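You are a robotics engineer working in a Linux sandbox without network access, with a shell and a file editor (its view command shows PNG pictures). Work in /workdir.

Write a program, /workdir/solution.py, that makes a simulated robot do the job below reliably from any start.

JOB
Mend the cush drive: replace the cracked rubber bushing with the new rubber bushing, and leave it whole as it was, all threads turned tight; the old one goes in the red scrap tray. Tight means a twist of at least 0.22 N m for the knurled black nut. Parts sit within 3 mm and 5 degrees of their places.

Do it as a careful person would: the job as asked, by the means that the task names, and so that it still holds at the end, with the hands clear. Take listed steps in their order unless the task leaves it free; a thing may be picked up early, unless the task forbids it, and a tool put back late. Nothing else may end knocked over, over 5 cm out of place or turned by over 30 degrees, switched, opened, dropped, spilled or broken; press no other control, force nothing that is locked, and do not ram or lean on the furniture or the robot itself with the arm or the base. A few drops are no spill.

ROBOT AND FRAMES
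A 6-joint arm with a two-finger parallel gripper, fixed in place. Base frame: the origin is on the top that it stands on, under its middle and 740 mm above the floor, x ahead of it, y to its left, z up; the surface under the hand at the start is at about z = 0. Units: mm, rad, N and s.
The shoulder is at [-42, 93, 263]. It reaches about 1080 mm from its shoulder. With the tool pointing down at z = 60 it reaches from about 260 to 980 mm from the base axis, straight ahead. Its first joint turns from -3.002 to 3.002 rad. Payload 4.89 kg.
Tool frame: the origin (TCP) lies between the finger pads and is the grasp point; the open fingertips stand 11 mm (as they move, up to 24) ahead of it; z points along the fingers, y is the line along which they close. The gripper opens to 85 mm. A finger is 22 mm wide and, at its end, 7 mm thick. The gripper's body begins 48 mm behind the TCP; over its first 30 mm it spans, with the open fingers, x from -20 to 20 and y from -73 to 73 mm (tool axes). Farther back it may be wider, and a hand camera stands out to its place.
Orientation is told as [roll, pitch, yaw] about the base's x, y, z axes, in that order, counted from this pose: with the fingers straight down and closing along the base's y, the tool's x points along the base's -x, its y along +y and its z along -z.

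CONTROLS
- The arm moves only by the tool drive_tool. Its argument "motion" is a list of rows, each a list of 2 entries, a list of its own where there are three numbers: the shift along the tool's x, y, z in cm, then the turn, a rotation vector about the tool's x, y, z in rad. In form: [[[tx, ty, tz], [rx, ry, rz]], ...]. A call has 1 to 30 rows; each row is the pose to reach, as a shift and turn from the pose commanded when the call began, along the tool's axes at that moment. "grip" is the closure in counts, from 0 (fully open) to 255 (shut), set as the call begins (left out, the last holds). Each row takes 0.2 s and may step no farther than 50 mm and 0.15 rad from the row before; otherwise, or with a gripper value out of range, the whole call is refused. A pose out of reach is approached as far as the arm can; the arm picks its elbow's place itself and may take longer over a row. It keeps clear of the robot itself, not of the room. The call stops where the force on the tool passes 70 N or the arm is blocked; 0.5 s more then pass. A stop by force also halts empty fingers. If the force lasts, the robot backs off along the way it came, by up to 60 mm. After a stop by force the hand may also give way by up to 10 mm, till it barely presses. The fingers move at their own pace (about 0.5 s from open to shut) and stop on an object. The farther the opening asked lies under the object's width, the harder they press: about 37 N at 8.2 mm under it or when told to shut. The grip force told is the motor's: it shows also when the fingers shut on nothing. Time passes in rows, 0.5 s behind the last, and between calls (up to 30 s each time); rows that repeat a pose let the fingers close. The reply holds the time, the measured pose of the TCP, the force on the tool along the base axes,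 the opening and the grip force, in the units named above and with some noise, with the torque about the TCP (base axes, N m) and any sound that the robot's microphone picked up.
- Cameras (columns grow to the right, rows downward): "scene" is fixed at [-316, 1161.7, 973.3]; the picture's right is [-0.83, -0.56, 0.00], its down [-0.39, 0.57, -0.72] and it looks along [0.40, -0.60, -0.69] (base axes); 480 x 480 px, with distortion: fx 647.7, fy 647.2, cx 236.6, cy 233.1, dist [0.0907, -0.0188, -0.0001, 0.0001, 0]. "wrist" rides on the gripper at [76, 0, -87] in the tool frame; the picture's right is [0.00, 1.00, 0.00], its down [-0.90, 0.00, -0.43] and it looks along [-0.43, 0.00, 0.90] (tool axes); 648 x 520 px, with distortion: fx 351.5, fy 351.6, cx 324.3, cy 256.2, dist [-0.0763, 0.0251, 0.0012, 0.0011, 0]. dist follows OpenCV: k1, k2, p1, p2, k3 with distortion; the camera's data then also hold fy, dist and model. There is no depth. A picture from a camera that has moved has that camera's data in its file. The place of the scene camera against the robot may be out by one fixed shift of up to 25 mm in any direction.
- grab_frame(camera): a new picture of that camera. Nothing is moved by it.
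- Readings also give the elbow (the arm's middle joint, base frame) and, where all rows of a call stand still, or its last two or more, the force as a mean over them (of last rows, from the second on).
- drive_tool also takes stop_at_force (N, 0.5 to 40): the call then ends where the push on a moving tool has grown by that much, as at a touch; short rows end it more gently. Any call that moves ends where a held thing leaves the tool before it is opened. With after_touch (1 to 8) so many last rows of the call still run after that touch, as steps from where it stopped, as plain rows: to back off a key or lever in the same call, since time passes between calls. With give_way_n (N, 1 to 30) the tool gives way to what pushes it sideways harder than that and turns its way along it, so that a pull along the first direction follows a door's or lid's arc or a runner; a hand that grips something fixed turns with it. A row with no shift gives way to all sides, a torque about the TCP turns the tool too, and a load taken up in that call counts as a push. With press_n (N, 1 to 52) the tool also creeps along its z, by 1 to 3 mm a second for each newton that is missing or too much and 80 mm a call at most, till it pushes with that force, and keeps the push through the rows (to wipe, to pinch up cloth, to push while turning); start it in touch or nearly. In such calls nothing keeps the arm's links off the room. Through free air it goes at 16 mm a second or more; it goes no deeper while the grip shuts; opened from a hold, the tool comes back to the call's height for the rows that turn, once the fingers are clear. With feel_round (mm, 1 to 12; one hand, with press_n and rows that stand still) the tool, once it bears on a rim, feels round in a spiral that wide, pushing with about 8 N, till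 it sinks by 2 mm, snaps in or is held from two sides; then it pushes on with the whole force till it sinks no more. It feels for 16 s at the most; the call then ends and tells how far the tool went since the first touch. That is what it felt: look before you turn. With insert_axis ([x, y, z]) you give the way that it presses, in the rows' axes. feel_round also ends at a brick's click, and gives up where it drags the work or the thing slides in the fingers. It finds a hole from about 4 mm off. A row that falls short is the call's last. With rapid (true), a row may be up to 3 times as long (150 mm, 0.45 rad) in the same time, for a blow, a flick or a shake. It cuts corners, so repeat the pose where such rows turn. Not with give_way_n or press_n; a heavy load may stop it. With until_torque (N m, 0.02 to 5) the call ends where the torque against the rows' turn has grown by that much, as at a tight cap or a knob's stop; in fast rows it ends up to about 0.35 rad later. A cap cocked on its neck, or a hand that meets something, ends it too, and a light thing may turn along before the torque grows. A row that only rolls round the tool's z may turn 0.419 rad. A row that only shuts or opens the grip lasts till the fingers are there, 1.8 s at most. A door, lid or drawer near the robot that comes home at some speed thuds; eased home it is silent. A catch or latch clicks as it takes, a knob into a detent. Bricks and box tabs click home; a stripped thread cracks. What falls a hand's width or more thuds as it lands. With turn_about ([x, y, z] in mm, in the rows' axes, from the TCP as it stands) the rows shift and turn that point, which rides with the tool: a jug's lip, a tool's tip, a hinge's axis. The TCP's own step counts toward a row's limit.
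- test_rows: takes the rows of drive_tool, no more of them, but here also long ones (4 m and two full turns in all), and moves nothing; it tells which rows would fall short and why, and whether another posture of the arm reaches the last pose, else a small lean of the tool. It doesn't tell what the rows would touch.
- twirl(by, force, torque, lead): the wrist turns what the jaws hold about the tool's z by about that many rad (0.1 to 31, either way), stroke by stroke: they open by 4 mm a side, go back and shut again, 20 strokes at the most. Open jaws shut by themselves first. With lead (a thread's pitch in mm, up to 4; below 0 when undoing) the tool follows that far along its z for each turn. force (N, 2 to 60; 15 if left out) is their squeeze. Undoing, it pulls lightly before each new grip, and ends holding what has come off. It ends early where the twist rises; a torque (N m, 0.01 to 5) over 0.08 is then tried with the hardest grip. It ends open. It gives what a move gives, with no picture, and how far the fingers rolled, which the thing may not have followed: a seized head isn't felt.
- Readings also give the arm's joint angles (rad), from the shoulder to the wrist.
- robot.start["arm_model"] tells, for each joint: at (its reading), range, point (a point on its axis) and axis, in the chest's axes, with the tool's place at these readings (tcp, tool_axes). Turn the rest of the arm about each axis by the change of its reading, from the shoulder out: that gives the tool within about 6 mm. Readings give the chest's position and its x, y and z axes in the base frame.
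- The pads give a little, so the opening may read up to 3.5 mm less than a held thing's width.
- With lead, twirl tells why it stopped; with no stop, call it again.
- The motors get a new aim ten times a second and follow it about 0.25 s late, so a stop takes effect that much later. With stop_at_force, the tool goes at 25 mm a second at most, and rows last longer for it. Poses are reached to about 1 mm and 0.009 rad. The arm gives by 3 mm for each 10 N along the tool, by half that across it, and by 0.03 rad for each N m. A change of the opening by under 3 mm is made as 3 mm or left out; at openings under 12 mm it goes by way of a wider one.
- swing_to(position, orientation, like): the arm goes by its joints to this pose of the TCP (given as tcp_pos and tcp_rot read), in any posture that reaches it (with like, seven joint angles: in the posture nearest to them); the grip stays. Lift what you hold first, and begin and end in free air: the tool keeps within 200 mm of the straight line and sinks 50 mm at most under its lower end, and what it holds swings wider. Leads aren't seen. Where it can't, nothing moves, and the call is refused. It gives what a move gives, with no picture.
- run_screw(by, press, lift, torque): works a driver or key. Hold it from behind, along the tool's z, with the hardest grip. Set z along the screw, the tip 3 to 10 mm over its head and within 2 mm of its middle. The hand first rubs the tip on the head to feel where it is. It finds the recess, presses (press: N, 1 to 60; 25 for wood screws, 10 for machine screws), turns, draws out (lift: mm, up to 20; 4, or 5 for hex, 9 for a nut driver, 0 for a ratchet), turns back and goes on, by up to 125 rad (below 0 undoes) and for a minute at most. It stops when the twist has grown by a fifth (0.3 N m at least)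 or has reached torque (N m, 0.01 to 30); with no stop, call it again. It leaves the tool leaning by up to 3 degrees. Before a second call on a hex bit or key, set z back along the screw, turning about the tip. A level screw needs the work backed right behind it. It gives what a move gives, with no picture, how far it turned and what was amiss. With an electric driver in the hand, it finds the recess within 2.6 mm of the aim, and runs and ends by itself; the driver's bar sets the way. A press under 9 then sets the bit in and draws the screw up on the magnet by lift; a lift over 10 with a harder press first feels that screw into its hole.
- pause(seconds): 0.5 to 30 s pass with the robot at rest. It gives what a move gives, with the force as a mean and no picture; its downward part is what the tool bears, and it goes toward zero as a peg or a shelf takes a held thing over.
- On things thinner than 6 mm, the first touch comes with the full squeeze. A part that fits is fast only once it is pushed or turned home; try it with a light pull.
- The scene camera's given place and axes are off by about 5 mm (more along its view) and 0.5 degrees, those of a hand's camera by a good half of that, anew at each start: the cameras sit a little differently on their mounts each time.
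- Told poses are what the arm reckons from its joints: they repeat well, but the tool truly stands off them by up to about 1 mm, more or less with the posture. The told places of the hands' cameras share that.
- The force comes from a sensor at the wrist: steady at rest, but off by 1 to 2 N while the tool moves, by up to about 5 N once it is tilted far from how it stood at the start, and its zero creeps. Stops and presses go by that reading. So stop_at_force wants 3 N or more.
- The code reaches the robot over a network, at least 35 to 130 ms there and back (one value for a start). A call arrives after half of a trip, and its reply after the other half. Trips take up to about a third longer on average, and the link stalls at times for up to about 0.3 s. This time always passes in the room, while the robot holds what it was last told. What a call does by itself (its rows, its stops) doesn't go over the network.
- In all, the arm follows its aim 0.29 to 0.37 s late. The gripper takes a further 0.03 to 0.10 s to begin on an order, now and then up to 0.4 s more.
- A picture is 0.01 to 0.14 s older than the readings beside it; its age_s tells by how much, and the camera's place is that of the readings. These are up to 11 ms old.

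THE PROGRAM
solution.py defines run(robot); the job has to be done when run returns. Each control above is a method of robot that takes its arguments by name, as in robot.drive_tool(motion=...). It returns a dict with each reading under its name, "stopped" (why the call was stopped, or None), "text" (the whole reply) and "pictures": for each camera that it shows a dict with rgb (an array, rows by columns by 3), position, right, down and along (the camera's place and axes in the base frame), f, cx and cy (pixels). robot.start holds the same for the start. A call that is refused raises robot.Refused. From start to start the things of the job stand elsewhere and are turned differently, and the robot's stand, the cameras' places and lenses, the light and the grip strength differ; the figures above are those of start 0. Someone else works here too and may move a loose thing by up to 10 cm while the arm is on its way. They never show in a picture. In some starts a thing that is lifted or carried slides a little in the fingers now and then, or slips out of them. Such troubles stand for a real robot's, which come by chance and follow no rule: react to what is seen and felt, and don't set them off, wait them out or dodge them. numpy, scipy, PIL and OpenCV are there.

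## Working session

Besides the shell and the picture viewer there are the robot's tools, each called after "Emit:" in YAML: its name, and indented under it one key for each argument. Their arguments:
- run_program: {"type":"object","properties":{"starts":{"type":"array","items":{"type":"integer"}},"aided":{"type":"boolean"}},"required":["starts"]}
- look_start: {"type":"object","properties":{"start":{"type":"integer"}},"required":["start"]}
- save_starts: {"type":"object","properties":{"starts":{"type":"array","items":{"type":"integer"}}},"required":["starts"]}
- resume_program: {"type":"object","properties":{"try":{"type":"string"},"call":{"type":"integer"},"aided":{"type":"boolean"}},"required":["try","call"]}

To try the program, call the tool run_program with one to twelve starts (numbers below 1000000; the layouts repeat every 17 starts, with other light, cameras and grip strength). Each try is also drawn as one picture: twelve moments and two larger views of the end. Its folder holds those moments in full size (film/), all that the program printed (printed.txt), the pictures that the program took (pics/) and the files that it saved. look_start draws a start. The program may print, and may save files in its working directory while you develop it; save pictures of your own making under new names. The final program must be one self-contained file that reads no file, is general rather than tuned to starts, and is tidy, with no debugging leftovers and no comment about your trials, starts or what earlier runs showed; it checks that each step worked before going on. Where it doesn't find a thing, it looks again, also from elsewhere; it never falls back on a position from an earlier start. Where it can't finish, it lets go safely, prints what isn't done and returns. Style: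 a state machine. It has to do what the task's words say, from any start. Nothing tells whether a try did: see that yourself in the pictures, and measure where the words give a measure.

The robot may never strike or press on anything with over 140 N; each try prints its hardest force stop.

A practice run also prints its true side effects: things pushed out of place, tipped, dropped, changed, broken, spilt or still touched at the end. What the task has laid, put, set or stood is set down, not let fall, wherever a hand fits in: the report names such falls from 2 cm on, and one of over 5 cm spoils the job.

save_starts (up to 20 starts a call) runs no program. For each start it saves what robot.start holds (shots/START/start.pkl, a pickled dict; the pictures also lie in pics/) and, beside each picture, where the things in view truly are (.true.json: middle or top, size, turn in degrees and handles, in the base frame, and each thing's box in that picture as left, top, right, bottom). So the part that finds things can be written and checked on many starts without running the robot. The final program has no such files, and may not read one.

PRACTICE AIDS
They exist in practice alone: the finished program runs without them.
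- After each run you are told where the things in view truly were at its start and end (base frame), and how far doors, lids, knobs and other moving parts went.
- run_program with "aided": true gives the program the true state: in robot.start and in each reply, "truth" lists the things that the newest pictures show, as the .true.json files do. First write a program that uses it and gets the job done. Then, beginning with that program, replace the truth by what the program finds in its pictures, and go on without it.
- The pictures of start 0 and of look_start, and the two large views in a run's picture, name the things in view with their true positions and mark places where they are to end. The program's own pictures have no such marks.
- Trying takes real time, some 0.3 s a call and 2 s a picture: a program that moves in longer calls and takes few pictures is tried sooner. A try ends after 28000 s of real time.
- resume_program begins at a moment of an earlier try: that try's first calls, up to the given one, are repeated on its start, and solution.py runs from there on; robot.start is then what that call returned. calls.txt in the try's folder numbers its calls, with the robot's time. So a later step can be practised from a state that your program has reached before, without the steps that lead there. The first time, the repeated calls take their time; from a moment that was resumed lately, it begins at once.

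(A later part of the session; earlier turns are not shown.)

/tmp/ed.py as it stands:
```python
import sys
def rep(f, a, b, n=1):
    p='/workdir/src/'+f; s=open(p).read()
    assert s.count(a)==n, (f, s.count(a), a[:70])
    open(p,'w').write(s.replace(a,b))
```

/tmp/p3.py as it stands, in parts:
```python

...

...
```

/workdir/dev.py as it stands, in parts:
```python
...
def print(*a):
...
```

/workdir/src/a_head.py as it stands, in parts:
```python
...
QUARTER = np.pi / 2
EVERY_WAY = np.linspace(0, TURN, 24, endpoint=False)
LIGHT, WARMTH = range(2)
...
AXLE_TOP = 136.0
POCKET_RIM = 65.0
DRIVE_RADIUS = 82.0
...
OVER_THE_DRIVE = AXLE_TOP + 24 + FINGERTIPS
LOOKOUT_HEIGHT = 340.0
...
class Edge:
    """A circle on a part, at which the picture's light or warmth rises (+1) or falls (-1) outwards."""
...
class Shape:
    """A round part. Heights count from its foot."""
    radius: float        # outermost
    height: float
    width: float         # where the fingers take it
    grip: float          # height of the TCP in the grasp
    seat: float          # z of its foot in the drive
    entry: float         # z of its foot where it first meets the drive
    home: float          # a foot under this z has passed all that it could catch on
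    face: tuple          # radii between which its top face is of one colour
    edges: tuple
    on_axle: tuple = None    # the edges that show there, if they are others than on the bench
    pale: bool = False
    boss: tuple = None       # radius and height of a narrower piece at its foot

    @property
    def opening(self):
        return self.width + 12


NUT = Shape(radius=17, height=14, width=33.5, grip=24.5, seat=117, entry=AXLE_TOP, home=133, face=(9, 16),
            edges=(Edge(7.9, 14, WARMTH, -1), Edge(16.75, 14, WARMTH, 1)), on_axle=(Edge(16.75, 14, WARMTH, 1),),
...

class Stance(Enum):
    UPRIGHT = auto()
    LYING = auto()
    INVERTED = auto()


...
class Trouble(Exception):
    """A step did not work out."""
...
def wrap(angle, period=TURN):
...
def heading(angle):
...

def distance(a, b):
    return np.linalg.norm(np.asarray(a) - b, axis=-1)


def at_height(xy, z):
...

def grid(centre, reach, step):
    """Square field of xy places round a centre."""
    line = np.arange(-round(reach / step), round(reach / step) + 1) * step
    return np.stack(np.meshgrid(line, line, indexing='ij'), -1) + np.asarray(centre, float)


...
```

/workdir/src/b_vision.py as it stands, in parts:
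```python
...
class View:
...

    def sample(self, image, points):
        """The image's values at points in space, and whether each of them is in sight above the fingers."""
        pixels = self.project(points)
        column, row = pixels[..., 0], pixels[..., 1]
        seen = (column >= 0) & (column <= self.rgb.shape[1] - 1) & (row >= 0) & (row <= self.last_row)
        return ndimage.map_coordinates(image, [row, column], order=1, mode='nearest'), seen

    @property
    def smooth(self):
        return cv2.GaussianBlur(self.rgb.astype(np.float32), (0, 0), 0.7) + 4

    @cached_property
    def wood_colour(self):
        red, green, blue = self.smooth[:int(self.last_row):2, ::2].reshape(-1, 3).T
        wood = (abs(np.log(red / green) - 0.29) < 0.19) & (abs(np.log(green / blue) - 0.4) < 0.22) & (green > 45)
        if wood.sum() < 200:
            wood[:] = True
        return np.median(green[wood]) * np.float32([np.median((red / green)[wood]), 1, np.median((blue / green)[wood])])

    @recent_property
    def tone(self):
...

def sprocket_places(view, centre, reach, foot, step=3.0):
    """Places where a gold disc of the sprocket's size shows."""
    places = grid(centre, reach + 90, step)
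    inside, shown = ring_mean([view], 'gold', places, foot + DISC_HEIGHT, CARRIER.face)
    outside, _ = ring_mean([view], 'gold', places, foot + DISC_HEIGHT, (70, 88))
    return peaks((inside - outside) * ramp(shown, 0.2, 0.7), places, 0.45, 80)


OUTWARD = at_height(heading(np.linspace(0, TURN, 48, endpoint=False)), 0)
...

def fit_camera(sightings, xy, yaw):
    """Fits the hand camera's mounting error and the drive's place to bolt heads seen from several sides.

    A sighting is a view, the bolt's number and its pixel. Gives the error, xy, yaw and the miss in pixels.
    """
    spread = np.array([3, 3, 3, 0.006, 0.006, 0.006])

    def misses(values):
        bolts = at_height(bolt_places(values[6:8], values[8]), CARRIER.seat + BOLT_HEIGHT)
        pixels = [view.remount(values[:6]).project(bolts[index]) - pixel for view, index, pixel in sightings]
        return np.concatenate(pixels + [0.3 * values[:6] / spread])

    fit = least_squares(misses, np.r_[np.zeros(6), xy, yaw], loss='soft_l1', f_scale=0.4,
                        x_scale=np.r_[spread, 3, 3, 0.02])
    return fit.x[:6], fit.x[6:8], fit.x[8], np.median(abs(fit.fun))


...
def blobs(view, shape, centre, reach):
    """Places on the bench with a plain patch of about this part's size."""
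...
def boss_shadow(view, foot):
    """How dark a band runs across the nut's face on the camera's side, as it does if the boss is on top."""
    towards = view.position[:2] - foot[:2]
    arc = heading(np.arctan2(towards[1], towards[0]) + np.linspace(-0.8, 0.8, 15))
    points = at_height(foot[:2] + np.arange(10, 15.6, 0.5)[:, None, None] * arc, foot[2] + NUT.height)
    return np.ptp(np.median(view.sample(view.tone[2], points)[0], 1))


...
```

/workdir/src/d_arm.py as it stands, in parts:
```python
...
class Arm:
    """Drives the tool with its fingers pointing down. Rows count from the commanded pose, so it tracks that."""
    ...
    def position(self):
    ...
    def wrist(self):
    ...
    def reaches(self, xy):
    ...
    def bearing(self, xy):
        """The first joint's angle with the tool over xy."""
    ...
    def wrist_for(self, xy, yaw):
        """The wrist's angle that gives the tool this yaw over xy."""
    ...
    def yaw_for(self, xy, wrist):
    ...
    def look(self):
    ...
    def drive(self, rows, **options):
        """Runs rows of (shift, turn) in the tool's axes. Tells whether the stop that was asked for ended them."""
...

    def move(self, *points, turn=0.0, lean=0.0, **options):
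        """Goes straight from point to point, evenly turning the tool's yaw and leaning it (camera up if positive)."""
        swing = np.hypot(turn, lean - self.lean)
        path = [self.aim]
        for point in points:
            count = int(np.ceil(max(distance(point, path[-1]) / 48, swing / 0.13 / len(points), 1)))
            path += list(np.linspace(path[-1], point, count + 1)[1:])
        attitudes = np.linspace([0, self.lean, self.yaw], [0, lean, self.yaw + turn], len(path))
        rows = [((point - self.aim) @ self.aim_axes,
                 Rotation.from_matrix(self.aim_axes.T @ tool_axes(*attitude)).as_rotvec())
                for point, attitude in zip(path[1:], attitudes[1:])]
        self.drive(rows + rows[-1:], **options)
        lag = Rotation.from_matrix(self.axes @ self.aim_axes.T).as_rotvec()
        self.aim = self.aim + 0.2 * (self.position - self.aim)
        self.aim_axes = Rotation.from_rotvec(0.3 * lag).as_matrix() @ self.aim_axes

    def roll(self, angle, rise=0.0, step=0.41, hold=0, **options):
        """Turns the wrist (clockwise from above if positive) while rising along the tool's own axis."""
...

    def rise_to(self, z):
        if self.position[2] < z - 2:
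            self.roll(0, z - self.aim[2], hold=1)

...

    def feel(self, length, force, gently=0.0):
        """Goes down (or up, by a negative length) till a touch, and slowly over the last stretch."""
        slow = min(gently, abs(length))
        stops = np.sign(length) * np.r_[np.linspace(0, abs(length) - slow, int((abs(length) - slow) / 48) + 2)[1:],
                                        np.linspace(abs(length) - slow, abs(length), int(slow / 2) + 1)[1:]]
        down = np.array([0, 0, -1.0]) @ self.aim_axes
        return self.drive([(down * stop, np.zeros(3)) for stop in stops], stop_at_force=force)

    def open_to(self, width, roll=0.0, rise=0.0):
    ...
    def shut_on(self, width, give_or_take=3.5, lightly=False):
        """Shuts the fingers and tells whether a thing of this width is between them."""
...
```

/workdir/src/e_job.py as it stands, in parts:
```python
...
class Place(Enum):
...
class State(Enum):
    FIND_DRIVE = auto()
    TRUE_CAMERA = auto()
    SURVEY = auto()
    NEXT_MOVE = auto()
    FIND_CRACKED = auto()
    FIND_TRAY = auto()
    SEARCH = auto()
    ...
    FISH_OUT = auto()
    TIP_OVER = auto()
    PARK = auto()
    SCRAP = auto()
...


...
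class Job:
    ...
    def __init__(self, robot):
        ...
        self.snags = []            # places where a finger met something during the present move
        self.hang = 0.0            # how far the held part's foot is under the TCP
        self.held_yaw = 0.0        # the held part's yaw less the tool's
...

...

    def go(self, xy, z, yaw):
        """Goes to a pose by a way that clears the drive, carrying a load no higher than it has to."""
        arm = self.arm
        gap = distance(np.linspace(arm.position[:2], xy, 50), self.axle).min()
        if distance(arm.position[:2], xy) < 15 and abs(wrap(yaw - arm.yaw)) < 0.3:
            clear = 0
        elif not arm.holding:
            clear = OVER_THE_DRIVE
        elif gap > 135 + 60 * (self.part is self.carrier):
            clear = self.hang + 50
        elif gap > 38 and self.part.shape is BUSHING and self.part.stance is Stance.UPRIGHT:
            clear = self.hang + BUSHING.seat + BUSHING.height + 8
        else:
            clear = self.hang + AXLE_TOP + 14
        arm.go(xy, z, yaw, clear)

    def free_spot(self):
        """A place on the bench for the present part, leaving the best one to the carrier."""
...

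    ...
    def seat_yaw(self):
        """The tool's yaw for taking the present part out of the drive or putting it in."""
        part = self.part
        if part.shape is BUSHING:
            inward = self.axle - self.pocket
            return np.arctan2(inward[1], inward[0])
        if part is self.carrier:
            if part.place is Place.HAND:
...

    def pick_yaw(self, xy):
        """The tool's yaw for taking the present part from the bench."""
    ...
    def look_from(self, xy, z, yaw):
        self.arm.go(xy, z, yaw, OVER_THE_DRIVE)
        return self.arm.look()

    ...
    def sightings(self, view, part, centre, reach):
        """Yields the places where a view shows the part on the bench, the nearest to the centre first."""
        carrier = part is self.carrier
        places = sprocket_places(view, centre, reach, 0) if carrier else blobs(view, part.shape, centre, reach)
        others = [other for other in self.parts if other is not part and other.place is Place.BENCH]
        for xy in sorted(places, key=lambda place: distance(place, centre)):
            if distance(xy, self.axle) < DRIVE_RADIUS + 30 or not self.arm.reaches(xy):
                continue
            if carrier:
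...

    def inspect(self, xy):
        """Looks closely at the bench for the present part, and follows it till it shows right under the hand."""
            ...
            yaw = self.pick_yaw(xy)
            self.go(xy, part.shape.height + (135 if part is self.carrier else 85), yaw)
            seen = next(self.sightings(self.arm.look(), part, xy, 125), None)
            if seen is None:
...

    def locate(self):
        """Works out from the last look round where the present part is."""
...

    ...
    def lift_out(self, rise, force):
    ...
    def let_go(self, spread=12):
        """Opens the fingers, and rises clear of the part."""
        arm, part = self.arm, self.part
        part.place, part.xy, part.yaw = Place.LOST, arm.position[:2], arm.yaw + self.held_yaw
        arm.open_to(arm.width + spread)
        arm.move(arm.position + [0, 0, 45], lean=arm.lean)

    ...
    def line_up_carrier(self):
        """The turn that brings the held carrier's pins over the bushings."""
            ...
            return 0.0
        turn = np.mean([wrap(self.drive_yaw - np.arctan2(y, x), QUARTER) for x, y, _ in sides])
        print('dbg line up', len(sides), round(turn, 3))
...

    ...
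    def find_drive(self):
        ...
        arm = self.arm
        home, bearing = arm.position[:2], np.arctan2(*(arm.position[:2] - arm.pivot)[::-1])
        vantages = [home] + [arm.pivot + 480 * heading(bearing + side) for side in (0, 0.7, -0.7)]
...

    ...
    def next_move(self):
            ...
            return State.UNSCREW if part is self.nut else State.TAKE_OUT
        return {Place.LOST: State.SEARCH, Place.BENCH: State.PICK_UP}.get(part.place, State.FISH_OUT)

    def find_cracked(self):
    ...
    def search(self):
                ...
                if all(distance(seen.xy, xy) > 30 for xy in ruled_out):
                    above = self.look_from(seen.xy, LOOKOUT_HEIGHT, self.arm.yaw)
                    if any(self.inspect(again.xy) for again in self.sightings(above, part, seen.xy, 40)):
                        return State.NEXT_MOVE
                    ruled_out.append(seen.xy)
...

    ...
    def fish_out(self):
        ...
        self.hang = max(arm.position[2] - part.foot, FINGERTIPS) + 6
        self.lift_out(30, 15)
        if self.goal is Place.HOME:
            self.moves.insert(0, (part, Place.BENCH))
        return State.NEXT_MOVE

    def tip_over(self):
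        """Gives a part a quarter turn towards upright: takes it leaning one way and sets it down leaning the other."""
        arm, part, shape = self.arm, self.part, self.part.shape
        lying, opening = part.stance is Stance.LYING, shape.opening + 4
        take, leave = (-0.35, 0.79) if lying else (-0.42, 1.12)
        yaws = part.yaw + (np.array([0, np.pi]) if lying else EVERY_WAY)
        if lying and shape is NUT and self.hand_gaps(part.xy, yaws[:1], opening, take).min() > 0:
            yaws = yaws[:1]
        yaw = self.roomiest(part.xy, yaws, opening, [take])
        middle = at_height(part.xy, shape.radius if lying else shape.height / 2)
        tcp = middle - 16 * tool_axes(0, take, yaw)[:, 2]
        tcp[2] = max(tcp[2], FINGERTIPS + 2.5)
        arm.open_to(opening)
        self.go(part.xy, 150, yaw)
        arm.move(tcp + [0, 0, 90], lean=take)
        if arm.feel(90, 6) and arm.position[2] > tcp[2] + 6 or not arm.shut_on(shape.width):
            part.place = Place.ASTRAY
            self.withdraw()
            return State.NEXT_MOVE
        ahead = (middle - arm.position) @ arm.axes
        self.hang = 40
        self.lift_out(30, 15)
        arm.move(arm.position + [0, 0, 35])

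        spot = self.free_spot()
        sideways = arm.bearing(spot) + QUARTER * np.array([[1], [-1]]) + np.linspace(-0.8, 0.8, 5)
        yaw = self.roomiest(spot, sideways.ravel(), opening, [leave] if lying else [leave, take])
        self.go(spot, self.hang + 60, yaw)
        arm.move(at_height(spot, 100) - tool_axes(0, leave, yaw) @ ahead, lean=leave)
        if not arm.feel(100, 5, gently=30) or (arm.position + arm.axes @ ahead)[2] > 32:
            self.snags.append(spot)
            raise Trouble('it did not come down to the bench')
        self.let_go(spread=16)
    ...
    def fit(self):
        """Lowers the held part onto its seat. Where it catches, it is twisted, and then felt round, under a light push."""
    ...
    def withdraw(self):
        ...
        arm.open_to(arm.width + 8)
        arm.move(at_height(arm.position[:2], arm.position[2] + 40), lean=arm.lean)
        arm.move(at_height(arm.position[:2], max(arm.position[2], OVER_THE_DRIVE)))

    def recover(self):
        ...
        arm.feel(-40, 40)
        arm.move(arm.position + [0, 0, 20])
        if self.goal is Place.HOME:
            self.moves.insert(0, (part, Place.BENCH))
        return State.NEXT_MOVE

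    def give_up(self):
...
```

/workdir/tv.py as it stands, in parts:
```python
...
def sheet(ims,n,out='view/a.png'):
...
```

```bash
cd /workdir && python3 mk.py resume=024_start20:101 patch=/tmp/p3.py
```

```text
1541 lines
```

Emit:
resume_program:
  try: "024_start20"
  call: 101
  aided: true

```text
start 20: the program ran to its end; ended at 222 s after 30 calls; force stops 0; side effects: none; picture: runs/025_start20/film.png
truly, at the start (base frame, mm): new rubber bushing middle [398.0, -404.0, 16.0], turned 25.0 degrees; black rubber bushing middle [492.0, -315.0, 61.0], turned -45.0 degrees; gold sprocket carrier middle [534.0, -315.0, 78.0], turned -45.0 degrees; axle collar middle [534.0, -315.0, 108.0], turned -45.0 degrees; knurled black nut middle [534.0, -315.0, 124.0], turned -45.0 degrees; cracked rubber bushing middle [534.0, -357.0, 61.0], turned -45.0 degrees; red scrap tray inside top [672.0, -474.0, 4.0], turned -45.0 degrees; blue brake shoes box middle [230.0, -308.0, 16.0], turned -43.0 degrees
truly, at the end (base frame, mm): new rubber bushing middle [398.0, -404.0, 16.0], turned 25.0 degrees; black rubber bushing middle [576.0, -315.0, 61.0], turned -45.0 degrees; black rubber bushing middle [534.0, -273.0, 61.0], turned -45.0 degrees; black rubber bushing middle [492.0, -315.0, 61.0], turned -45.0 degrees; gold sprocket carrier middle [453.0, -274.0, 43.0], turned -67.0 degrees; axle collar middle [545.0, -527.0, 9.0], turned -60.0 degrees; knurled black nut middle [469.0, -467.0, 7.0], turned 9.0 degrees; cracked rubber bushing middle [534.0, -357.0, 61.0], turned -45.0 degrees; red scrap tray inside top [672.0, -474.0, 4.0], turned -45.0 degrees; leaflet middle [699.0, -62.0, 133.0], turned -61.0 degrees; red scrap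 tray middle [672.0, -474.0, 15.0], turned -45.0 degrees; blue brake shoes box middle [230.0, -308.0, 16.0], turned -43.0 degrees
RESULT 20.0 118.0 along 85 across 28 z 43.0 tilt 47
```

Emit:
resume_program:
  try: "024_start20"
  call: 101
  aided: true

```text
start 20: the program ran to its end; ended at 222 s after 30 calls; force stops 0; side effects: none; picture: runs/026_start20/film.png
truly, at the start (base frame, mm): new rubber bushing middle [398.0, -404.0, 16.0], turned 25.0 degrees; black rubber bushing middle [492.0, -315.0, 61.0], turned -45.0 degrees; gold sprocket carrier middle [534.0, -315.0, 78.0], turned -45.0 degrees; axle collar middle [534.0, -315.0, 108.0], turned -45.0 degrees; knurled black nut middle [534.0, -315.0, 124.0], turned -45.0 degrees; cracked rubber bushing middle [534.0, -357.0, 61.0], turned -45.0 degrees; red scrap tray inside top [672.0, -474.0, 4.0], turned -45.0 degrees; blue brake shoes box middle [230.0, -308.0, 16.0], turned -43.0 degrees
truly, at the end (base frame, mm): new rubber bushing middle [398.0, -404.0, 16.0], turned 25.0 degrees; black rubber bushing middle [576.0, -315.0, 61.0], turned -45.0 degrees; black rubber bushing middle [534.0, -273.0, 61.0], turned -45.0 degrees; black rubber bushing middle [492.0, -315.0, 61.0], turned -45.0 degrees; gold sprocket carrier middle [461.0, -259.0, 43.0], turned -95.0 degrees; axle collar middle [545.0, -527.0, 9.0], turned -60.0 degrees; knurled black nut middle [469.0, -467.0, 7.0], turned 9.0 degrees; cracked rubber bushing middle [534.0, -357.0, 61.0], turned -45.0 degrees; red scrap tray inside top [672.0, -474.0, 4.0], turned -45.0 degrees; leaflet middle [699.0, -62.0, 133.0], turned -61.0 degrees; red scrap tray middle [672.0, -474.0, 15.0], turned -45.0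 degrees; blue brake shoes box middle [230.0, -308.0, 16.0], turned -43.0 degrees
RESULT 40.0 118.0 along 90 across 11 z 43.0 tilt 46
```

Emit:
resume_program:
  try: "024_start20"
  call: 101
  aided: true

```text
start 20: the program ran to its end; ended at 222 s after 30 calls; force stops 0; side effects: none; picture: runs/027_start20/film.png
truly, at the start (base frame, mm): new rubber bushing middle [398.0, -404.0, 16.0], turned 25.0 degrees; black rubber bushing middle [492.0, -315.0, 61.0], turned -45.0 degrees; gold sprocket carrier middle [534.0, -315.0, 78.0], turned -45.0 degrees; axle collar middle [534.0, -315.0, 108.0], turned -45.0 degrees; knurled black nut middle [534.0, -315.0, 124.0], turned -45.0 degrees; cracked rubber bushing middle [534.0, -357.0, 61.0], turned -45.0 degrees; red scrap tray inside top [672.0, -474.0, 4.0], turned -45.0 degrees; blue brake shoes box middle [230.0, -308.0, 16.0], turned -43.0 degrees
truly, at the end (base frame, mm): new rubber bushing middle [398.0, -404.0, 16.0], turned 25.0 degrees; black rubber bushing middle [576.0, -315.0, 61.0], turned -45.0 degrees; black rubber bushing middle [534.0, -273.0, 61.0], turned -46.0 degrees; black rubber bushing middle [492.0, -315.0, 61.0], turned -46.0 degrees; gold sprocket carrier middle [481.0, -256.0, 53.0], turned -36.0 degrees; axle collar middle [545.0, -527.0, 9.0], turned -60.0 degrees; knurled black nut middle [469.0, -467.0, 7.0], turned 9.0 degrees; cracked rubber bushing middle [534.0, -357.0, 61.0], turned -45.0 degrees; red scrap tray inside top [672.0, -474.0, 4.0], turned -45.0 degrees; leaflet middle [699.0, -62.0, 133.0], turned -61.0 degrees; blue brake shoes box middle [230.0, -308.0, 16.0], turned -43.0 degrees; red scrap tray middle [672.0,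 -474.0, 15.0], turned -45.0 degrees
RESULT 60.0 118.0 along 78 across -5 z 53.0 tilt 58
```

Emit:
resume_program:
  try: "024_start20"
  call: 101
  aided: true

```text
start 20: the program ran to its end; ended at 223 s after 30 calls; force stops 0; side effects: none; picture: runs/028_start20/film.png
truly, at the start (base frame, mm): new rubber bushing middle [398.0, -404.0, 16.0], turned 25.0 degrees; black rubber bushing middle [492.0, -315.0, 61.0], turned -45.0 degrees; gold sprocket carrier middle [534.0, -315.0, 78.0], turned -45.0 degrees; axle collar middle [534.0, -315.0, 108.0], turned -45.0 degrees; knurled black nut middle [534.0, -315.0, 124.0], turned -45.0 degrees; cracked rubber bushing middle [534.0, -357.0, 61.0], turned -45.0 degrees; red scrap tray inside top [672.0, -474.0, 4.0], turned -45.0 degrees; blue brake shoes box middle [230.0, -308.0, 16.0], turned -43.0 degrees
truly, at the end (base frame, mm): new rubber bushing middle [398.0, -404.0, 16.0], turned 25.0 degrees; black rubber bushing middle [576.0, -315.0, 61.0], turned -45.0 degrees; black rubber bushing middle [533.0, -273.0, 61.0], turned -44.0 degrees; black rubber bushing middle [492.0, -315.0, 61.0], turned -45.0 degrees; gold sprocket carrier middle [457.0, -236.0, 35.0], turned -44.0 degrees; axle collar middle [545.0, -527.0, 9.0], turned -60.0 degrees; knurled black nut middle [469.0, -467.0, 7.0], turned 9.0 degrees; cracked rubber bushing middle [534.0, -357.0, 61.0], turned -45.0 degrees; red scrap tray inside top [672.0, -474.0, 4.0], turned -45.0 degrees; leaflet middle [699.0, -62.0, 133.0], turned -61.0 degrees; blue brake shoes box middle [230.0, -308.0, 16.0], turned -43.0 degrees; red scrap tray middle [672.0, -474.0, 15.0], turned -45.0 degrees
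RESULT 80.0 108.0 along 109 across -2 z 35.0 tilt 30
```

Emit:
resume_program:
  try: "024_start20"
  call: 101
  aided: true

```text
start 20: the program ran to its end; ended at 223 s after 30 calls; force stops 0; side effects: none; picture: runs/029_start20/film.png
truly, at the start (base frame, mm): new rubber bushing middle [398.0, -404.0, 16.0], turned 25.0 degrees; black rubber bushing middle [492.0, -315.0, 61.0], turned -45.0 degrees; gold sprocket carrier middle [534.0, -315.0, 78.0], turned -45.0 degrees; axle collar middle [534.0, -315.0, 108.0], turned -45.0 degrees; knurled black nut middle [534.0, -315.0, 124.0], turned -45.0 degrees; cracked rubber bushing middle [534.0, -357.0, 61.0], turned -45.0 degrees; red scrap tray inside top [672.0, -474.0, 4.0], turned -45.0 degrees; blue brake shoes box middle [230.0, -308.0, 16.0], turned -43.0 degrees
truly, at the end (base frame, mm): new rubber bushing middle [398.0, -404.0, 16.0], turned 25.0 degrees; black rubber bushing middle [576.0, -315.0, 61.0], turned -45.0 degrees; black rubber bushing middle [534.0, -273.0, 61.0], turned -45.0 degrees; black rubber bushing middle [492.0, -315.0, 61.0], turned -45.0 degrees; gold sprocket carrier middle [441.0, -247.0, 33.0], turned -49.0 degrees; axle collar middle [545.0, -527.0, 9.0], turned -60.0 degrees; knurled black nut middle [469.0, -467.0, 7.0], turned 9.0 degrees; cracked rubber bushing middle [534.0, -357.0, 61.0], turned -45.0 degrees; red scrap tray inside top [672.0, -474.0, 4.0], turned -45.0 degrees; leaflet middle [699.0, -62.0, 133.0], turned -61.0 degrees; blue brake shoes box middle [230.0, -308.0, 16.0], turned -43.0 degrees; red scrap tray middle [672.0, -474.0, 15.0], turned -45.0 degrees
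RESULT 90.0 85.0 along 112 across 17 z 33.0 tilt 23
```

Emit:
resume_program:
  try: "024_start20"
  call: 101
  aided: true

```text
start 20: the program ran to its end; ended at 223 s after 30 calls; force stops 0; side effects: none; picture: runs/030_start20/film.png
truly, at the start (base frame, mm): new rubber bushing middle [398.0, -404.0, 16.0], turned 25.0 degrees; black rubber bushing middle [492.0, -315.0, 61.0], turned -45.0 degrees; gold sprocket carrier middle [534.0, -315.0, 78.0], turned -45.0 degrees; axle collar middle [534.0, -315.0, 108.0], turned -45.0 degrees; knurled black nut middle [534.0, -315.0, 124.0], turned -45.0 degrees; cracked rubber bushing middle [534.0, -357.0, 61.0], turned -45.0 degrees; red scrap tray inside top [672.0, -474.0, 4.0], turned -45.0 degrees; blue brake shoes box middle [230.0, -308.0, 16.0], turned -43.0 degrees
truly, at the end (base frame, mm): new rubber bushing middle [398.0, -404.0, 16.0], turned 25.0 degrees; black rubber bushing middle [576.0, -315.0, 61.0], turned -45.0 degrees; black rubber bushing middle [534.0, -273.0, 61.0], turned -45.0 degrees; black rubber bushing middle [492.0, -315.0, 61.0], turned -45.0 degrees; gold sprocket carrier middle [407.0, -271.0, 25.0], turned -111.0 degrees; axle collar middle [545.0, -527.0, 9.0], turned -60.0 degrees; knurled black nut middle [469.0, -467.0, 7.0], turned 9.0 degrees; cracked rubber bushing middle [534.0, -357.0, 61.0], turned -45.0 degrees; red scrap tray inside top [672.0, -474.0, 4.0], turned -45.0 degrees; leaflet middle [699.0, -62.0, 133.0], turned -61.0 degrees; blue brake shoes box middle [230.0, -308.0, 16.0], turned -43.0 degrees; red scrap tray middle [672.0, -474.0, 15.0], turned -45.0 degrees
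RESULT 105.0 75.0 along 119 across 58 z 25.0 tilt 7
```

Emit:
resume_program:
  try: "024_start20"
  call: 101
  aided: true

```text
start 20: the program ran to its end; ended at 223 s after 30 calls; force stops 0; side effects: none; picture: runs/031_start20/film.png
truly, at the start (base frame, mm): new rubber bushing middle [398.0, -404.0, 16.0], turned 25.0 degrees; black rubber bushing middle [492.0, -315.0, 61.0], turned -45.0 degrees; gold sprocket carrier middle [534.0, -315.0, 78.0], turned -45.0 degrees; axle collar middle [534.0, -315.0, 108.0], turned -45.0 degrees; knurled black nut middle [534.0, -315.0, 124.0], turned -45.0 degrees; cracked rubber bushing middle [534.0, -357.0, 61.0], turned -45.0 degrees; red scrap tray inside top [672.0, -474.0, 4.0], turned -45.0 degrees; blue brake shoes box middle [230.0, -308.0, 16.0], turned -43.0 degrees
truly, at the end (base frame, mm): new rubber bushing middle [398.0, -404.0, 16.0], turned 25.0 degrees; black rubber bushing middle [576.0, -315.0, 61.0], turned -45.0 degrees; black rubber bushing middle [534.0, -273.0, 61.0], turned -45.0 degrees; black rubber bushing middle [492.0, -315.0, 61.0], turned -45.0 degrees; gold sprocket carrier middle [460.0, -203.0, 25.0], turned -39.0 degrees; axle collar middle [545.0, -527.0, 9.0], turned -60.0 degrees; knurled black nut middle [469.0, -467.0, 7.0], turned 9.0 degrees; cracked rubber bushing middle [534.0, -357.0, 61.0], turned -45.0 degrees; red scrap tray inside top [672.0, -474.0, 4.0], turned -45.0 degrees; leaflet middle [699.0, -62.0, 133.0], turned -61.0 degrees; blue brake shoes box middle [230.0, -308.0, 16.0], turned -43.0 degrees; red scrap tray middle [672.0, -474.0, 15.0], turned -45.0 degrees
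RESULT 120.0 72.0 along 130 across -27 z 25.0 tilt 7
```

```bash
cd /workdir; python3 -c "
from tv import *
F=[sorted(glob.glob(d+'/pics/*wrist.png'))[-1] for d in sorted(glob.glob('runs/02[5-9]_*')+glob.glob('runs/03*'))]
sheet([cv2.imread(f)[40:360,140:500] for f in F],4)"
```

```text
(no output)
```

View /workdir/view/a.png

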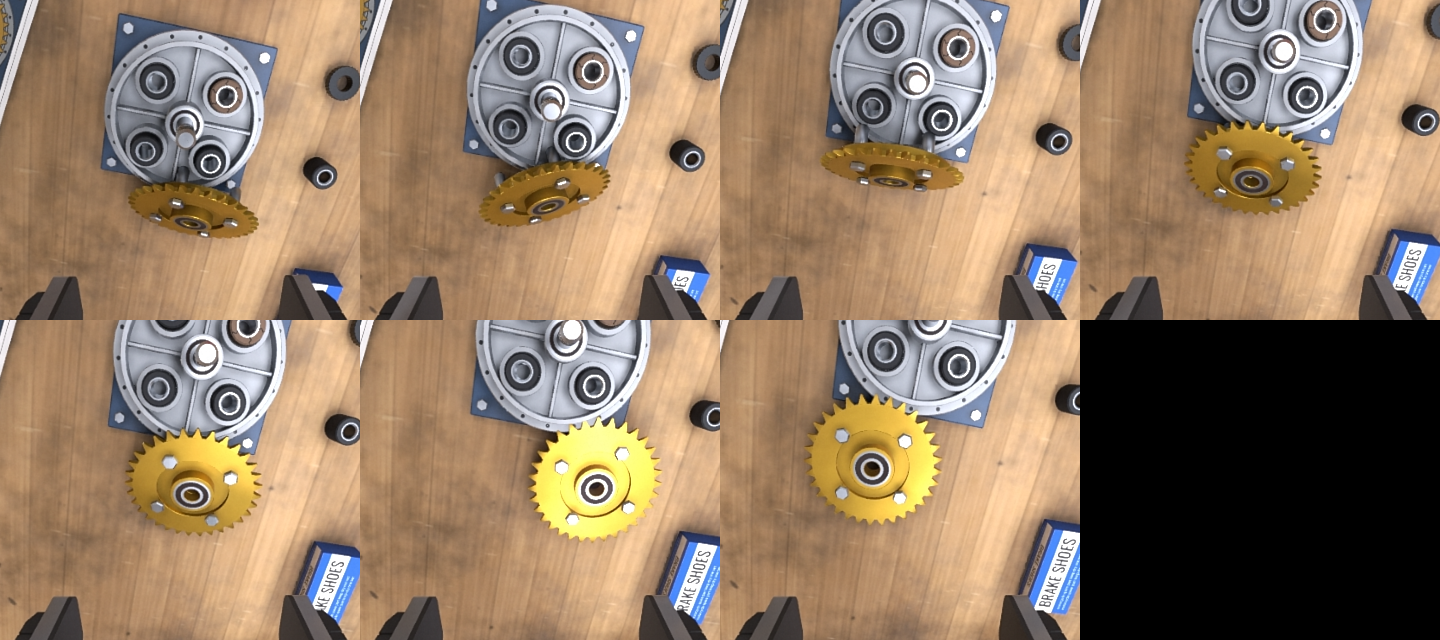

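```bash
cd /workdir && cat > /tmp/e4.py <<'EOF'
import sys; sys.path.insert(0,'/tmp')
from ed import rep
rep('a_head.py','''    face: tuple          # radii''','''    way: tuple           # how high its foot is carried, by its distance from the axle
    face: tuple          # radii''')
s=open('/workdir/src/a_head.py').read()
a=s.index('NUT = Shape('); b=s.index('class Stance')
s=s[:a]+'''OFF_THE_AXLE = ((50, AXLE_TOP + 9), (65, 112), (100, 112), (130, 50))
NUT = Shape(radius=17, height=14, width=33.5, grip=24.5, seat=117, entry=AXLE_TOP, home=133, way=OFF_THE_AXLE,
            face=(9, 16), edges=(Edge(7.9, 14, WARMTH, -1), Edge(16.75, 14, WARMTH, 1)),
            on_axle=(Edge(16.75, 14, WARMTH, 1),), boss=(12.5, 4))
INVERTED_NUT = replace(NUT, edges=(Edge(7.9, 14, WARMTH, -1), Edge(16.75, 10, WARMTH, 1)))
COLLAR = Shape(radius=13, height=18, width=26, grip=26, seat=99, entry=AXLE_TOP, home=112, way=OFF_THE_AXLE,
               face=(8.5, 12.5), edges=(Edge(8, 18, WARMTH, -1), Edge(13, 18, WARMTH, 1)),
               on_axle=(Edge(13, 18, LIGHT, -1), Edge(13, 18, WARMTH, 1)), pale=True)
CARRIER = Shape(radius=69, height=42, width=44, grip=56.5, seat=57, entry=114, home=65,
                way=((82, 123), (94, 86), (122, 78), (140, 50)),
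                face=(24, 59), edges=(Edge(11.24, 42.5, LIGHT, -1), Edge(16.45, 42.5, LIGHT, 1)))
BUSHING = Shape(radius=14, height=32, width=27.5, grip=33, seat=45, entry=POCKET_RIM, home=59,
                way=((100, 87), (130, 50)), face=(9.5, 13.5), edges=(Edge(9, 32, LIGHT, -1),))


'''+s[b:]
open('/workdir/src/a_head.py','w').write(s)
rep('a_head.py','''def distance(a, b):''','''def direction(vector):
    return np.arctan2(vector[1], vector[0])


def distance(a, b):''')
rep('a_head.py','''def grid(centre''','''def spaced(line, step):
    """Points at even steps along a line through the given ones, without the first."""
    run = np.r_[0, np.cumsum(distance(line[1:], line[:-1]))]
    stops = np.linspace(0, run[-1], int(run[-1] / step) + 2)[1:]
    return np.stack([np.interp(stops, run, coordinate) for coordinate in np.transpose(line)], -1)


def grid(centre''')

rep('b_vision.py','''def sprocket_places(view, centre, reach, foot, step=3.0):''','''def sprocket_places(view, centre, reach, foot, step=3.0, least=0.45):''')
rep('b_vision.py','places, 0.45, 80)','places, least, 80)')
rep('b_vision.py','''def fit_camera(''','''def fit_leaning(views, guesses):
    """Fits the carrier, in any attitude, to the gold in several views; None if it doesn't fit.

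    A pose, guessed or found, is the middle of the hub's top and the carrier's axis.
    """
    rings = ((12, 0, 0), (17, 0, 0), (27, -7, 1), (54, -5, 1), (60, -5, 1), (72, -6, 0), (78, -6, 0))
    model = np.concatenate([radius * OUTWARD + [0, 0, z] for radius, z, _ in rings])
    wanted = np.repeat([gold for *_, gold in rings], len(OUTWARD))

    def misses(values, images):
        points = values[:3] + Rotation.from_rotvec([*values[3:], 0]).apply(model)
        samples = [view.sample(image, points) for view, image in zip(views, images)]
        return np.concatenate([np.where(seen, gold - wanted, 0.2) for gold, seen in samples])

    poses = [np.r_[hub, np.cross([0, 0, 1], axis)[:2]] for hub, axis in guesses]
    for blur in 8, 3, 1.2:
        images = [cv2.GaussianBlur(view.gold, (0, 0), blur) for view in views]
        fits = [least_squares(misses, pose, args=[images], x_scale=[5, 5, 5, 0.1, 0.1], max_nfev=25) for pose in poses]
        poses = [fit.x for fit in fits]
    best = min(fits, key=lambda fit: fit.cost)
    axis = Rotation.from_rotvec([*best.x[3:], 0]).apply([0, 0, 1.0])
    print('dbg leaning', round(np.mean(best.fun ** 2), 3), best.x[:3], round(np.degrees(np.arccos(axis[2])), 1), round(np.degrees(direction(axis))), 'centre', best.x[:3] - 21 * axis)
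    return (best.x[:3], axis) if np.mean(best.fun ** 2) < 0.12 else None


def fit_camera(''')

rep('d_arm.py','''    def move(self, *points, turn=0.0, lean=0.0, **options):
        """Goes straight from point to point, evenly turning the tool's yaw and leaning it (camera up if positive)."""
        swing = np.hypot(turn, lean - self.lean)
''','''    def move(self, *points, turn=0.0, lean=0.0, bank=0.0, **options):
        """Goes from point to point, evenly turning the tool's yaw, leaning it (camera up if positive) and banking it."""
        attitude = np.array([bank, lean, self.yaw + turn])
        swing = distance(attitude, self.reply['tcp_rot'])
''')
rep('d_arm.py','''        attitudes = np.linspace([0, self.lean, self.yaw], [0, lean, self.yaw + turn], len(path))
''','''        attitudes = np.linspace(self.reply['tcp_rot'], attitude, len(path))
''')
rep('d_arm.py','''    def rise_to(self, z):''','''    def turn_to(self, xy, yaw):
        """Sets the wrist as it has to be for this yaw over xy, or as near to that as its range allows."""
        angle = np.clip(self.wrist_for(xy, yaw), -self.wrist_range, self.wrist_range) - self.wrist
        if abs(angle) > 0.01:
            self.roll(angle, hold=1)

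    def follow(self, line):
        """Goes slowly along a line with the wrist at rest."""
        points = spaced(line, 14)
        for leg in np.array_split(points, len(points) // 28 + 1):
            self.move(*leg, turn=wrap(self.bearing(leg[-1]) - self.bearing(self.position)))

    def rise_to(self, z):''')
s=open('/workdir/src/d_arm.py').read()
a=s.index('    def go(self'); b=s.index('    def feel(')
s=s[:a]+'''    def go(self, xy, z, yaw):
        """Takes the empty hand to a pose: up to where it clears the drive, unless it is nearly there, across and down."""
        near = distance(self.position[:2], xy) < 15 and abs(wrap(yaw - self.yaw)) < 0.3
        top = z if near else max(z, OVER_THE_DRIVE)
        self.rise_to(top)
        wrist = np.clip(self.wrist_for(xy, yaw), -self.wrist_range, self.wrist_range)
        if abs(wrist - self.wrist) > 0.6:
            self.turn_to(xy, yaw)
        turn = self.wrist - wrist + wrap(self.bearing(xy) - self.bearing(self.position))
        points = [at_height(xy, top)] + [at_height(xy, top), at_height(xy, z)] * bool(top > z + 1)
        if distance(self.aim, points[-1]) > 2 or abs(turn) > 0.02:
            self.move(*points, turn=turn)

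'''+s[b:]
open('/workdir/src/d_arm.py','w').write(s)
rep('d_arm.py','''    def feel(self, length, force, gently=0.0):
        """Goes down (or up, by a negative length) till a touch, and slowly over the last stretch."""''','''    def feel(self, length, force, gently=0.0, way=(0, 0, -1.0)):
        """Goes down or another way (back, by a negative length) till a touch, and slowly over the last stretch."""''')
rep('d_arm.py','''        down = np.array([0, 0, -1.0]) @ self.aim_axes
        return self.drive([(down * stop, np.zeros(3)) for stop in stops], stop_at_force=force)''','''        return self.drive([(way @ self.aim_axes * stop, np.zeros(3)) for stop in stops], stop_at_force=force)''')

s=open('/workdir/src/e_job.py').read()
a=s.index('    def go(self'); b=s.index('    def free_spot(')
s=s[:a]+'''    def carry(self, xy, foot, yaw):
        """Takes the held part to a place, no higher over the drive and the bench than it has to be."""
        arm, part = self.arm, self.part
        corners = [arm.aim[:2], xy]
        start, end = distance(corners, self.axle)
        between_pins = part is self.carrier and min(start, end) < 5 and part.stance is Stance.UPRIGHT
        if between_pins:
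            side = direction(corners[int(end > start)] - self.axle)
            corners.insert(1, self.axle + 60 * heading(side + wrap(self.drive_yaw - side, QUARTER)))
        line = spaced(corners, 3)
        away = distance(line, self.axle)
        feet = np.interp(away, *np.transpose(part.shape.way))
        if not between_pins and (away.min() < 38 or part.shape is not BUSHING or part.stance is not Stance.UPRIGHT):
            feet = np.maximum(feet, np.interp(away - part.shape.radius, (33, 48), (AXLE_TOP + 9, 0)))
        if end < start:
            arm.rise_to(feet[0] + self.hang)
            arm.turn_to(xy, yaw)
        arm.follow([arm.aim, *at_height(line, feet + self.hang), at_height(xy, foot + self.hang)])
        arm.turn_to(xy, yaw)

'''+s[b:]
s=s.replace('self.go(','arm.go(')
open('/workdir/src/e_job.py','w').write(s)
rep('e_job.py','''        part = self.part
        for _ in range(4):
            yaw = self.pick_yaw(xy)
''','''        arm, part = self.arm, self.part
        for _ in range(4):
            yaw = self.pick_yaw(xy)
''')
rep('e_job.py','self.sightings(self.arm.look(), part, xy, 125)','self.sightings(arm.look(), part, xy, 125)')
rep('e_job.py','self.arm.go(xy, z, yaw, OVER_THE_DRIVE)','self.arm.go(xy, z, yaw)')
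rep('e_job.py','arm.go(xy, floor + self.hang + 45, yaw)','self.carry(xy, floor + 45, yaw)')
rep('e_job.py','arm.go(spot, self.hang + 60, yaw)','self.carry(spot, 60, yaw)')
rep('e_job.py','''        arm.go(self.seat, shape.entry + self.hang + 14, self.seat_yaw())
        turn = self.line_up_carrier() if part is self.carrier else 0.0
''','''        self.carry(self.seat, shape.entry + 9, self.seat_yaw())
        turn = self.line_up_carrier() if part is self.carrier else 0.0
''')
rep('e_job.py','''            inward = self.axle - self.pocket
            return np.arctan2(inward[1], inward[0])
''','''            return direction(self.axle - self.pocket)
''')
rep('e_job.py',"np.arctan2(*(arm.position[:2] - arm.pivot)[::-1])","direction(arm.position[:2] - arm.pivot)")
rep('e_job.py',"wrap(self.drive_yaw - np.arctan2(y, x), QUARTER) for x, y, _ in sides","wrap(self.drive_yaw - direction(side), QUARTER) for side in sides")
rep('b_vision.py','''    towards = view.position[:2] - foot[:2]
    arc = heading(np.arctan2(towards[1], towards[0]) + np''','''    arc = heading(direction(view.position - foot) + np''')
rep('e_job.py','''        places = sprocket_places(view, centre, reach, 0) if carrier else blobs(view, part.shape, centre, reach)
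''','''        places = sprocket_places(view, centre, reach, 0, 3, 0.3) if carrier else blobs(view, part.shape, centre, reach)
''')
rep('e_job.py','''            if distance(xy, self.axle) < DRIVE_RADIUS + 30 or not self.arm.reaches(xy):
''','''            if not self.arm.reaches(xy) or not carrier and distance(xy, self.axle) < DRIVE_RADIUS + 30:
''')
rep('e_job.py','''    def locate(self):''','''    def look_into(self, xy):
        """Whether the present part really is near xy, as seen from high above first. Notes how it stands."""
        arm, part = self.arm, self.part
        if part is not self.carrier:
            above = self.look_from(xy, LOOKOUT_HEIGHT, arm.yaw)
            return any(self.inspect(seen.xy) for seen in self.sightings(above, part, xy, 40))
        views = [self.look_from(xy, LOOKOUT_HEIGHT, arm.yaw_for(xy, wrist)) for wrist in (-2.1, 0, 2.1)]
        outward = at_height(0.7 * heading(direction(xy - self.axle)), 0.7)
        guesses = [(at_height(xy, z), axis) for z in (45, 90) for axis in ([0, 0, 1], outward)]
        self.leaning = fit_leaning(views, guesses)
        if self.leaning is None:
            return False
        hub, axis = self.leaning
        if axis[2] > np.cos(0.08) and hub[2] < CARRIER.height + 8:
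            return self.inspect(hub[:2])
        part.place, part.xy, part.stance, self.leaning_views = Place.ASTRAY, hub[:2], Stance.LYING, views
        return True

    def locate(self):''')
rep('e_job.py','''                    above = self.look_from(seen.xy, LOOKOUT_HEIGHT, self.arm.yaw)
                    if any(self.inspect(again.xy) for again in self.sightings(above, part, seen.xy, 40)):
''','''                    if self.look_into(seen.xy):
''')
rep('e_job.py','''        return {Place.LOST: State.SEARCH, Place.BENCH: State.PICK_UP}.get(part.place, State.FISH_OUT)
''','''        if part.place in (Place.ASTRAY, Place.TRAY):
            return State.TAKE_LEANING if part is self.carrier else State.FISH_OUT
        return State.PICK_UP if part.place is Place.BENCH else State.SEARCH
''')
rep('e_job.py','''    TIP_OVER = auto()
''','''    TAKE_LEANING = auto()
    TIP_OVER = auto()
''')
rep('e_job.py','''        self.hang = 0.0   ''','''        self.leaning = None        # the carrier's hub and axis, if it has fallen and leans on something
        self.leaning_views = []
        self.hang = 0.0   ''')
rep('e_job.py','''        self.lift_out(30, 15)
        if self.goal is Place.HOME:
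            self.moves.insert(0, (part, Place.BENCH))
        return State.NEXT_MOVE

''','''        self.lift_out(30, 15)
        return self.by_way_of_the_bench()

    def take_leaning(self):
        """Takes the carrier by its hub from where it leans, with the hand leaning likewise."""
        arm, (hub, axis) = self.arm, self.leaning
        yaws = EVERY_WAY[(abs(heading(EVERY_WAY + QUARTER) @ axis[:2]) < 0.4) & (heading(EVERY_WAY) @ axis[:2] > -0.25)]
        banks, wrists = abs(heading(yaws + QUARTER) @ axis[:2]), abs(arm.wrist_for(hub + 200 * axis, yaws))
        yaw = yaws[np.argmin(banks + 3 * np.maximum(wrists - 2, 0))]
        arm.open_to(CARRIER.opening - 2)
        arm.go(hub[:2] + 120 * axis[:2], OVER_THE_DRIVE + 30, yaw)
        for back in 120, 60, 32:
            along, across = heading(yaw + np.array([0, QUARTER])) @ axis[:2]
            arm.move(hub + back * axis, lean=np.arctan2(along, axis[2]), bank=-np.arcsin(across),
                     turn=wrap(yaw - arm.yaw))
            if back > 32:
                self.leaning_views.append(arm.look())
                self.leaning = fit_leaning(self.leaning_views, [self.leaning])
                if self.leaning is None:
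                    raise Trouble('it has been moved')
                hub, axis = self.leaning
        arm.feel(32 + CARRIER.height - CARRIER.grip, 4, gently=12, way=-axis)
        if not arm.shut_on(CARRIER.width):
            raise Trouble('the fingers missed it')
        self.hang = CARRIER.grip + 3
        arm.feel(20, 25, way=axis)
        self.lift_out(max(CARRIER.way[0][1] + self.hang - arm.position[2], 20), 25)
        arm.move(arm.aim)
        return self.by_way_of_the_bench()

    def by_way_of_the_bench(self):
        """Has a part that sits anyhow in the fingers set down first, if it is to be fitted."""
        if self.goal is Place.HOME:
            self.moves.insert(0, (self.part, Place.BENCH))
        return State.NEXT_MOVE

''')
rep('e_job.py','''        arm.move(arm.position + [0, 0, 20])
        if self.goal is Place.HOME:
            self.moves.insert(0, (part, Place.BENCH))
        return State.NEXT_MOVE
''','''        arm.move(arm.position + [0, 0, 20])
        return self.by_way_of_the_bench()
''')
rep('e_job.py','''        arm.move(at_height(arm.position[:2], arm.position[2] + 40), lean=arm.lean)
''','''        arm.move(arm.position + [0, 0, 40], lean=arm.lean, bank=arm.bank)
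''')
rep('d_arm.py','''    @property
    def wrist(self):''','''    @property
    def bank(self):
        return self.reply['tcp_rot'][0]

    @property
    def wrist(self):''')
EOF
python3 /tmp/e4.py && cat > /tmp/p3.py <<'EOF'

_QUEUE = '/workdir/queue.txt'
def _next():
    lines = open(_QUEUE).read().strip().split('\n'); open(_QUEUE, 'w').write('\n'.join(lines[1:])); return [float(x) for x in lines[0].split()]

_follow = Arm.follow
def _dropping(arm, line):
    job = arm.robot.job
    if job.part is not job.carrier: return _follow(arm, line)
    Arm.follow = _follow
    r, = _next(); line = np.array(line); k = int(np.argmax((distance(line[:, :2], job.axle) > r) != (distance(line[0, :2], job.axle) > r)))
    _follow(arm, line[:k + 1]); arm.open_to(70); print('RIG dropped at', r, round(job.held_foot))
    raise Trouble('rig')
Arm.follow = _dropping
EOF
printf "58\n25\n100\n80\n" > queue.txt; python3 mk.py resume=024_start20:101 patch=/tmp/p3.py stop=FIND_CRACKED
```

```text
1642 lines
```

Emit:
resume_program:
  try: "024_start20"
  call: 101
  aided: true

```text
start 20: the program ran to its end; ended at 309 s after 107 calls; force stops 0; side effects: none; picture: runs/032_start20/film.png
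truly, at the start (base frame, mm): new rubber bushing middle [398.0, -404.0, 16.0], turned 25.0 degrees; black rubber bushing middle [492.0, -315.0, 61.0], turned -45.0 degrees; gold sprocket carrier middle [534.0, -315.0, 78.0], turned -45.0 degrees; axle collar middle [534.0, -315.0, 108.0], turned -45.0 degrees; knurled black nut middle [534.0, -315.0, 124.0], turned -45.0 degrees; cracked rubber bushing middle [534.0, -357.0, 61.0], turned -45.0 degrees; red scrap tray inside top [672.0, -474.0, 4.0], turned -45.0 degrees; blue brake shoes box middle [230.0, -308.0, 16.0], turned -43.0 degrees
truly, at the end (base frame, mm): new rubber bushing middle [398.0, -404.0, 16.0], turned 25.0 degrees; black rubber bushing middle [576.0, -315.0, 61.0], turned -45.0 degrees; black rubber bushing middle [534.0, -273.0, 61.0], turned -44.0 degrees; black rubber bushing middle [492.0, -315.0, 61.0], turned -45.0 degrees; gold sprocket carrier middle [469.0, -258.0, 42.0], turned -70.0 degrees; axle collar middle [545.0, -527.0, 9.0], turned -60.0 degrees; knurled black nut middle [469.0, -467.0, 7.0], turned 9.0 degrees; cracked rubber bushing middle [534.0, -357.0, 61.0], turned -45.0 degrees; red scrap tray inside top [672.0, -474.0, 4.0], turned -45.0 degrees; blue brake shoes box middle [230.0, -308.0, 16.0], turned -43.0 degrees; leaflet middle [699.0, -62.0, 133.0], turned -61.0 degrees; red scrap tray middle [672.0, -474.0, 15.0], turned -45.0 degrees
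RIG dropped at 58.0 123
PARK (sprocket carrier): rig
TAKE_LEANING (sprocket carrier): a pose was out of reach
RECOVER (sprocket carrier): a pose was out of reach
RECOVER (sprocket carrier): a pose was out of reach
RECOVER (sprocket carrier): a pose was out of reach
RECOVER (sprocket carrier): a pose was out of reach
RECOVER (sprocket carrier): a pose was out of reach
RECOVER (sprocket carrier): a pose was out of reach
RECOVER (sprocket carrier): a pose was out of reach
RECOVER (sprocket carrier): a pose was out of reach
RECOVER (sprocket carrier): a pose was out of reach
RECOVER (sprocket carrier): a pose was out of reach
RECOVER (sprocket carrier): a pose was out of reach
RECOVER (sprocket carrier): a pose was out of reach
RECOVER (sprocket carrier): a pose was out of reach
RECOVER (sprocket carrier): a pose was out of reach
RECOVER (sprocket carrier): a pose was out of reach
RECOVER (sprocket carrier): a pose was out of reach
RECOVER (sprocket carrier): a pose was out of reach
RECOVER (sprocket carrier): a pose was out of reach
RECOVER (sprocket carrier): a pose was out of reach
RECOVER (sprocket carrier): a pose was out of reach
RECOVER (sprocket carrier): a pose was out of reach
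RECOVER (sprocket carrier): a pose was out of reach
RECOVER (sprocket carrier): a pose was out of reach
RECOVER (sprocket carrier): a pose was out of reach
RECOVER (sprocket carrier): a pose was out of reach
RECOVER (sprocket carrier): a pose was out of reach
Not done: the sprocket carrier was to be on the bench, and is wherever it has fallen.
Not done: the cracked bushing was to be in the scrap tray, and is home in the drive.
Not done: the new bushing was to be home in the drive, and is on the bench.
Not done: the sprocket carrier was to be home in the drive, and is wherever it has fallen.
Not done: the collar was to be home in the drive, and is on the bench.
Not done: the nut was to be home in the drive, and is on the bench.
GIVE_UP (sprocket carrier): a pose was out of reach
```

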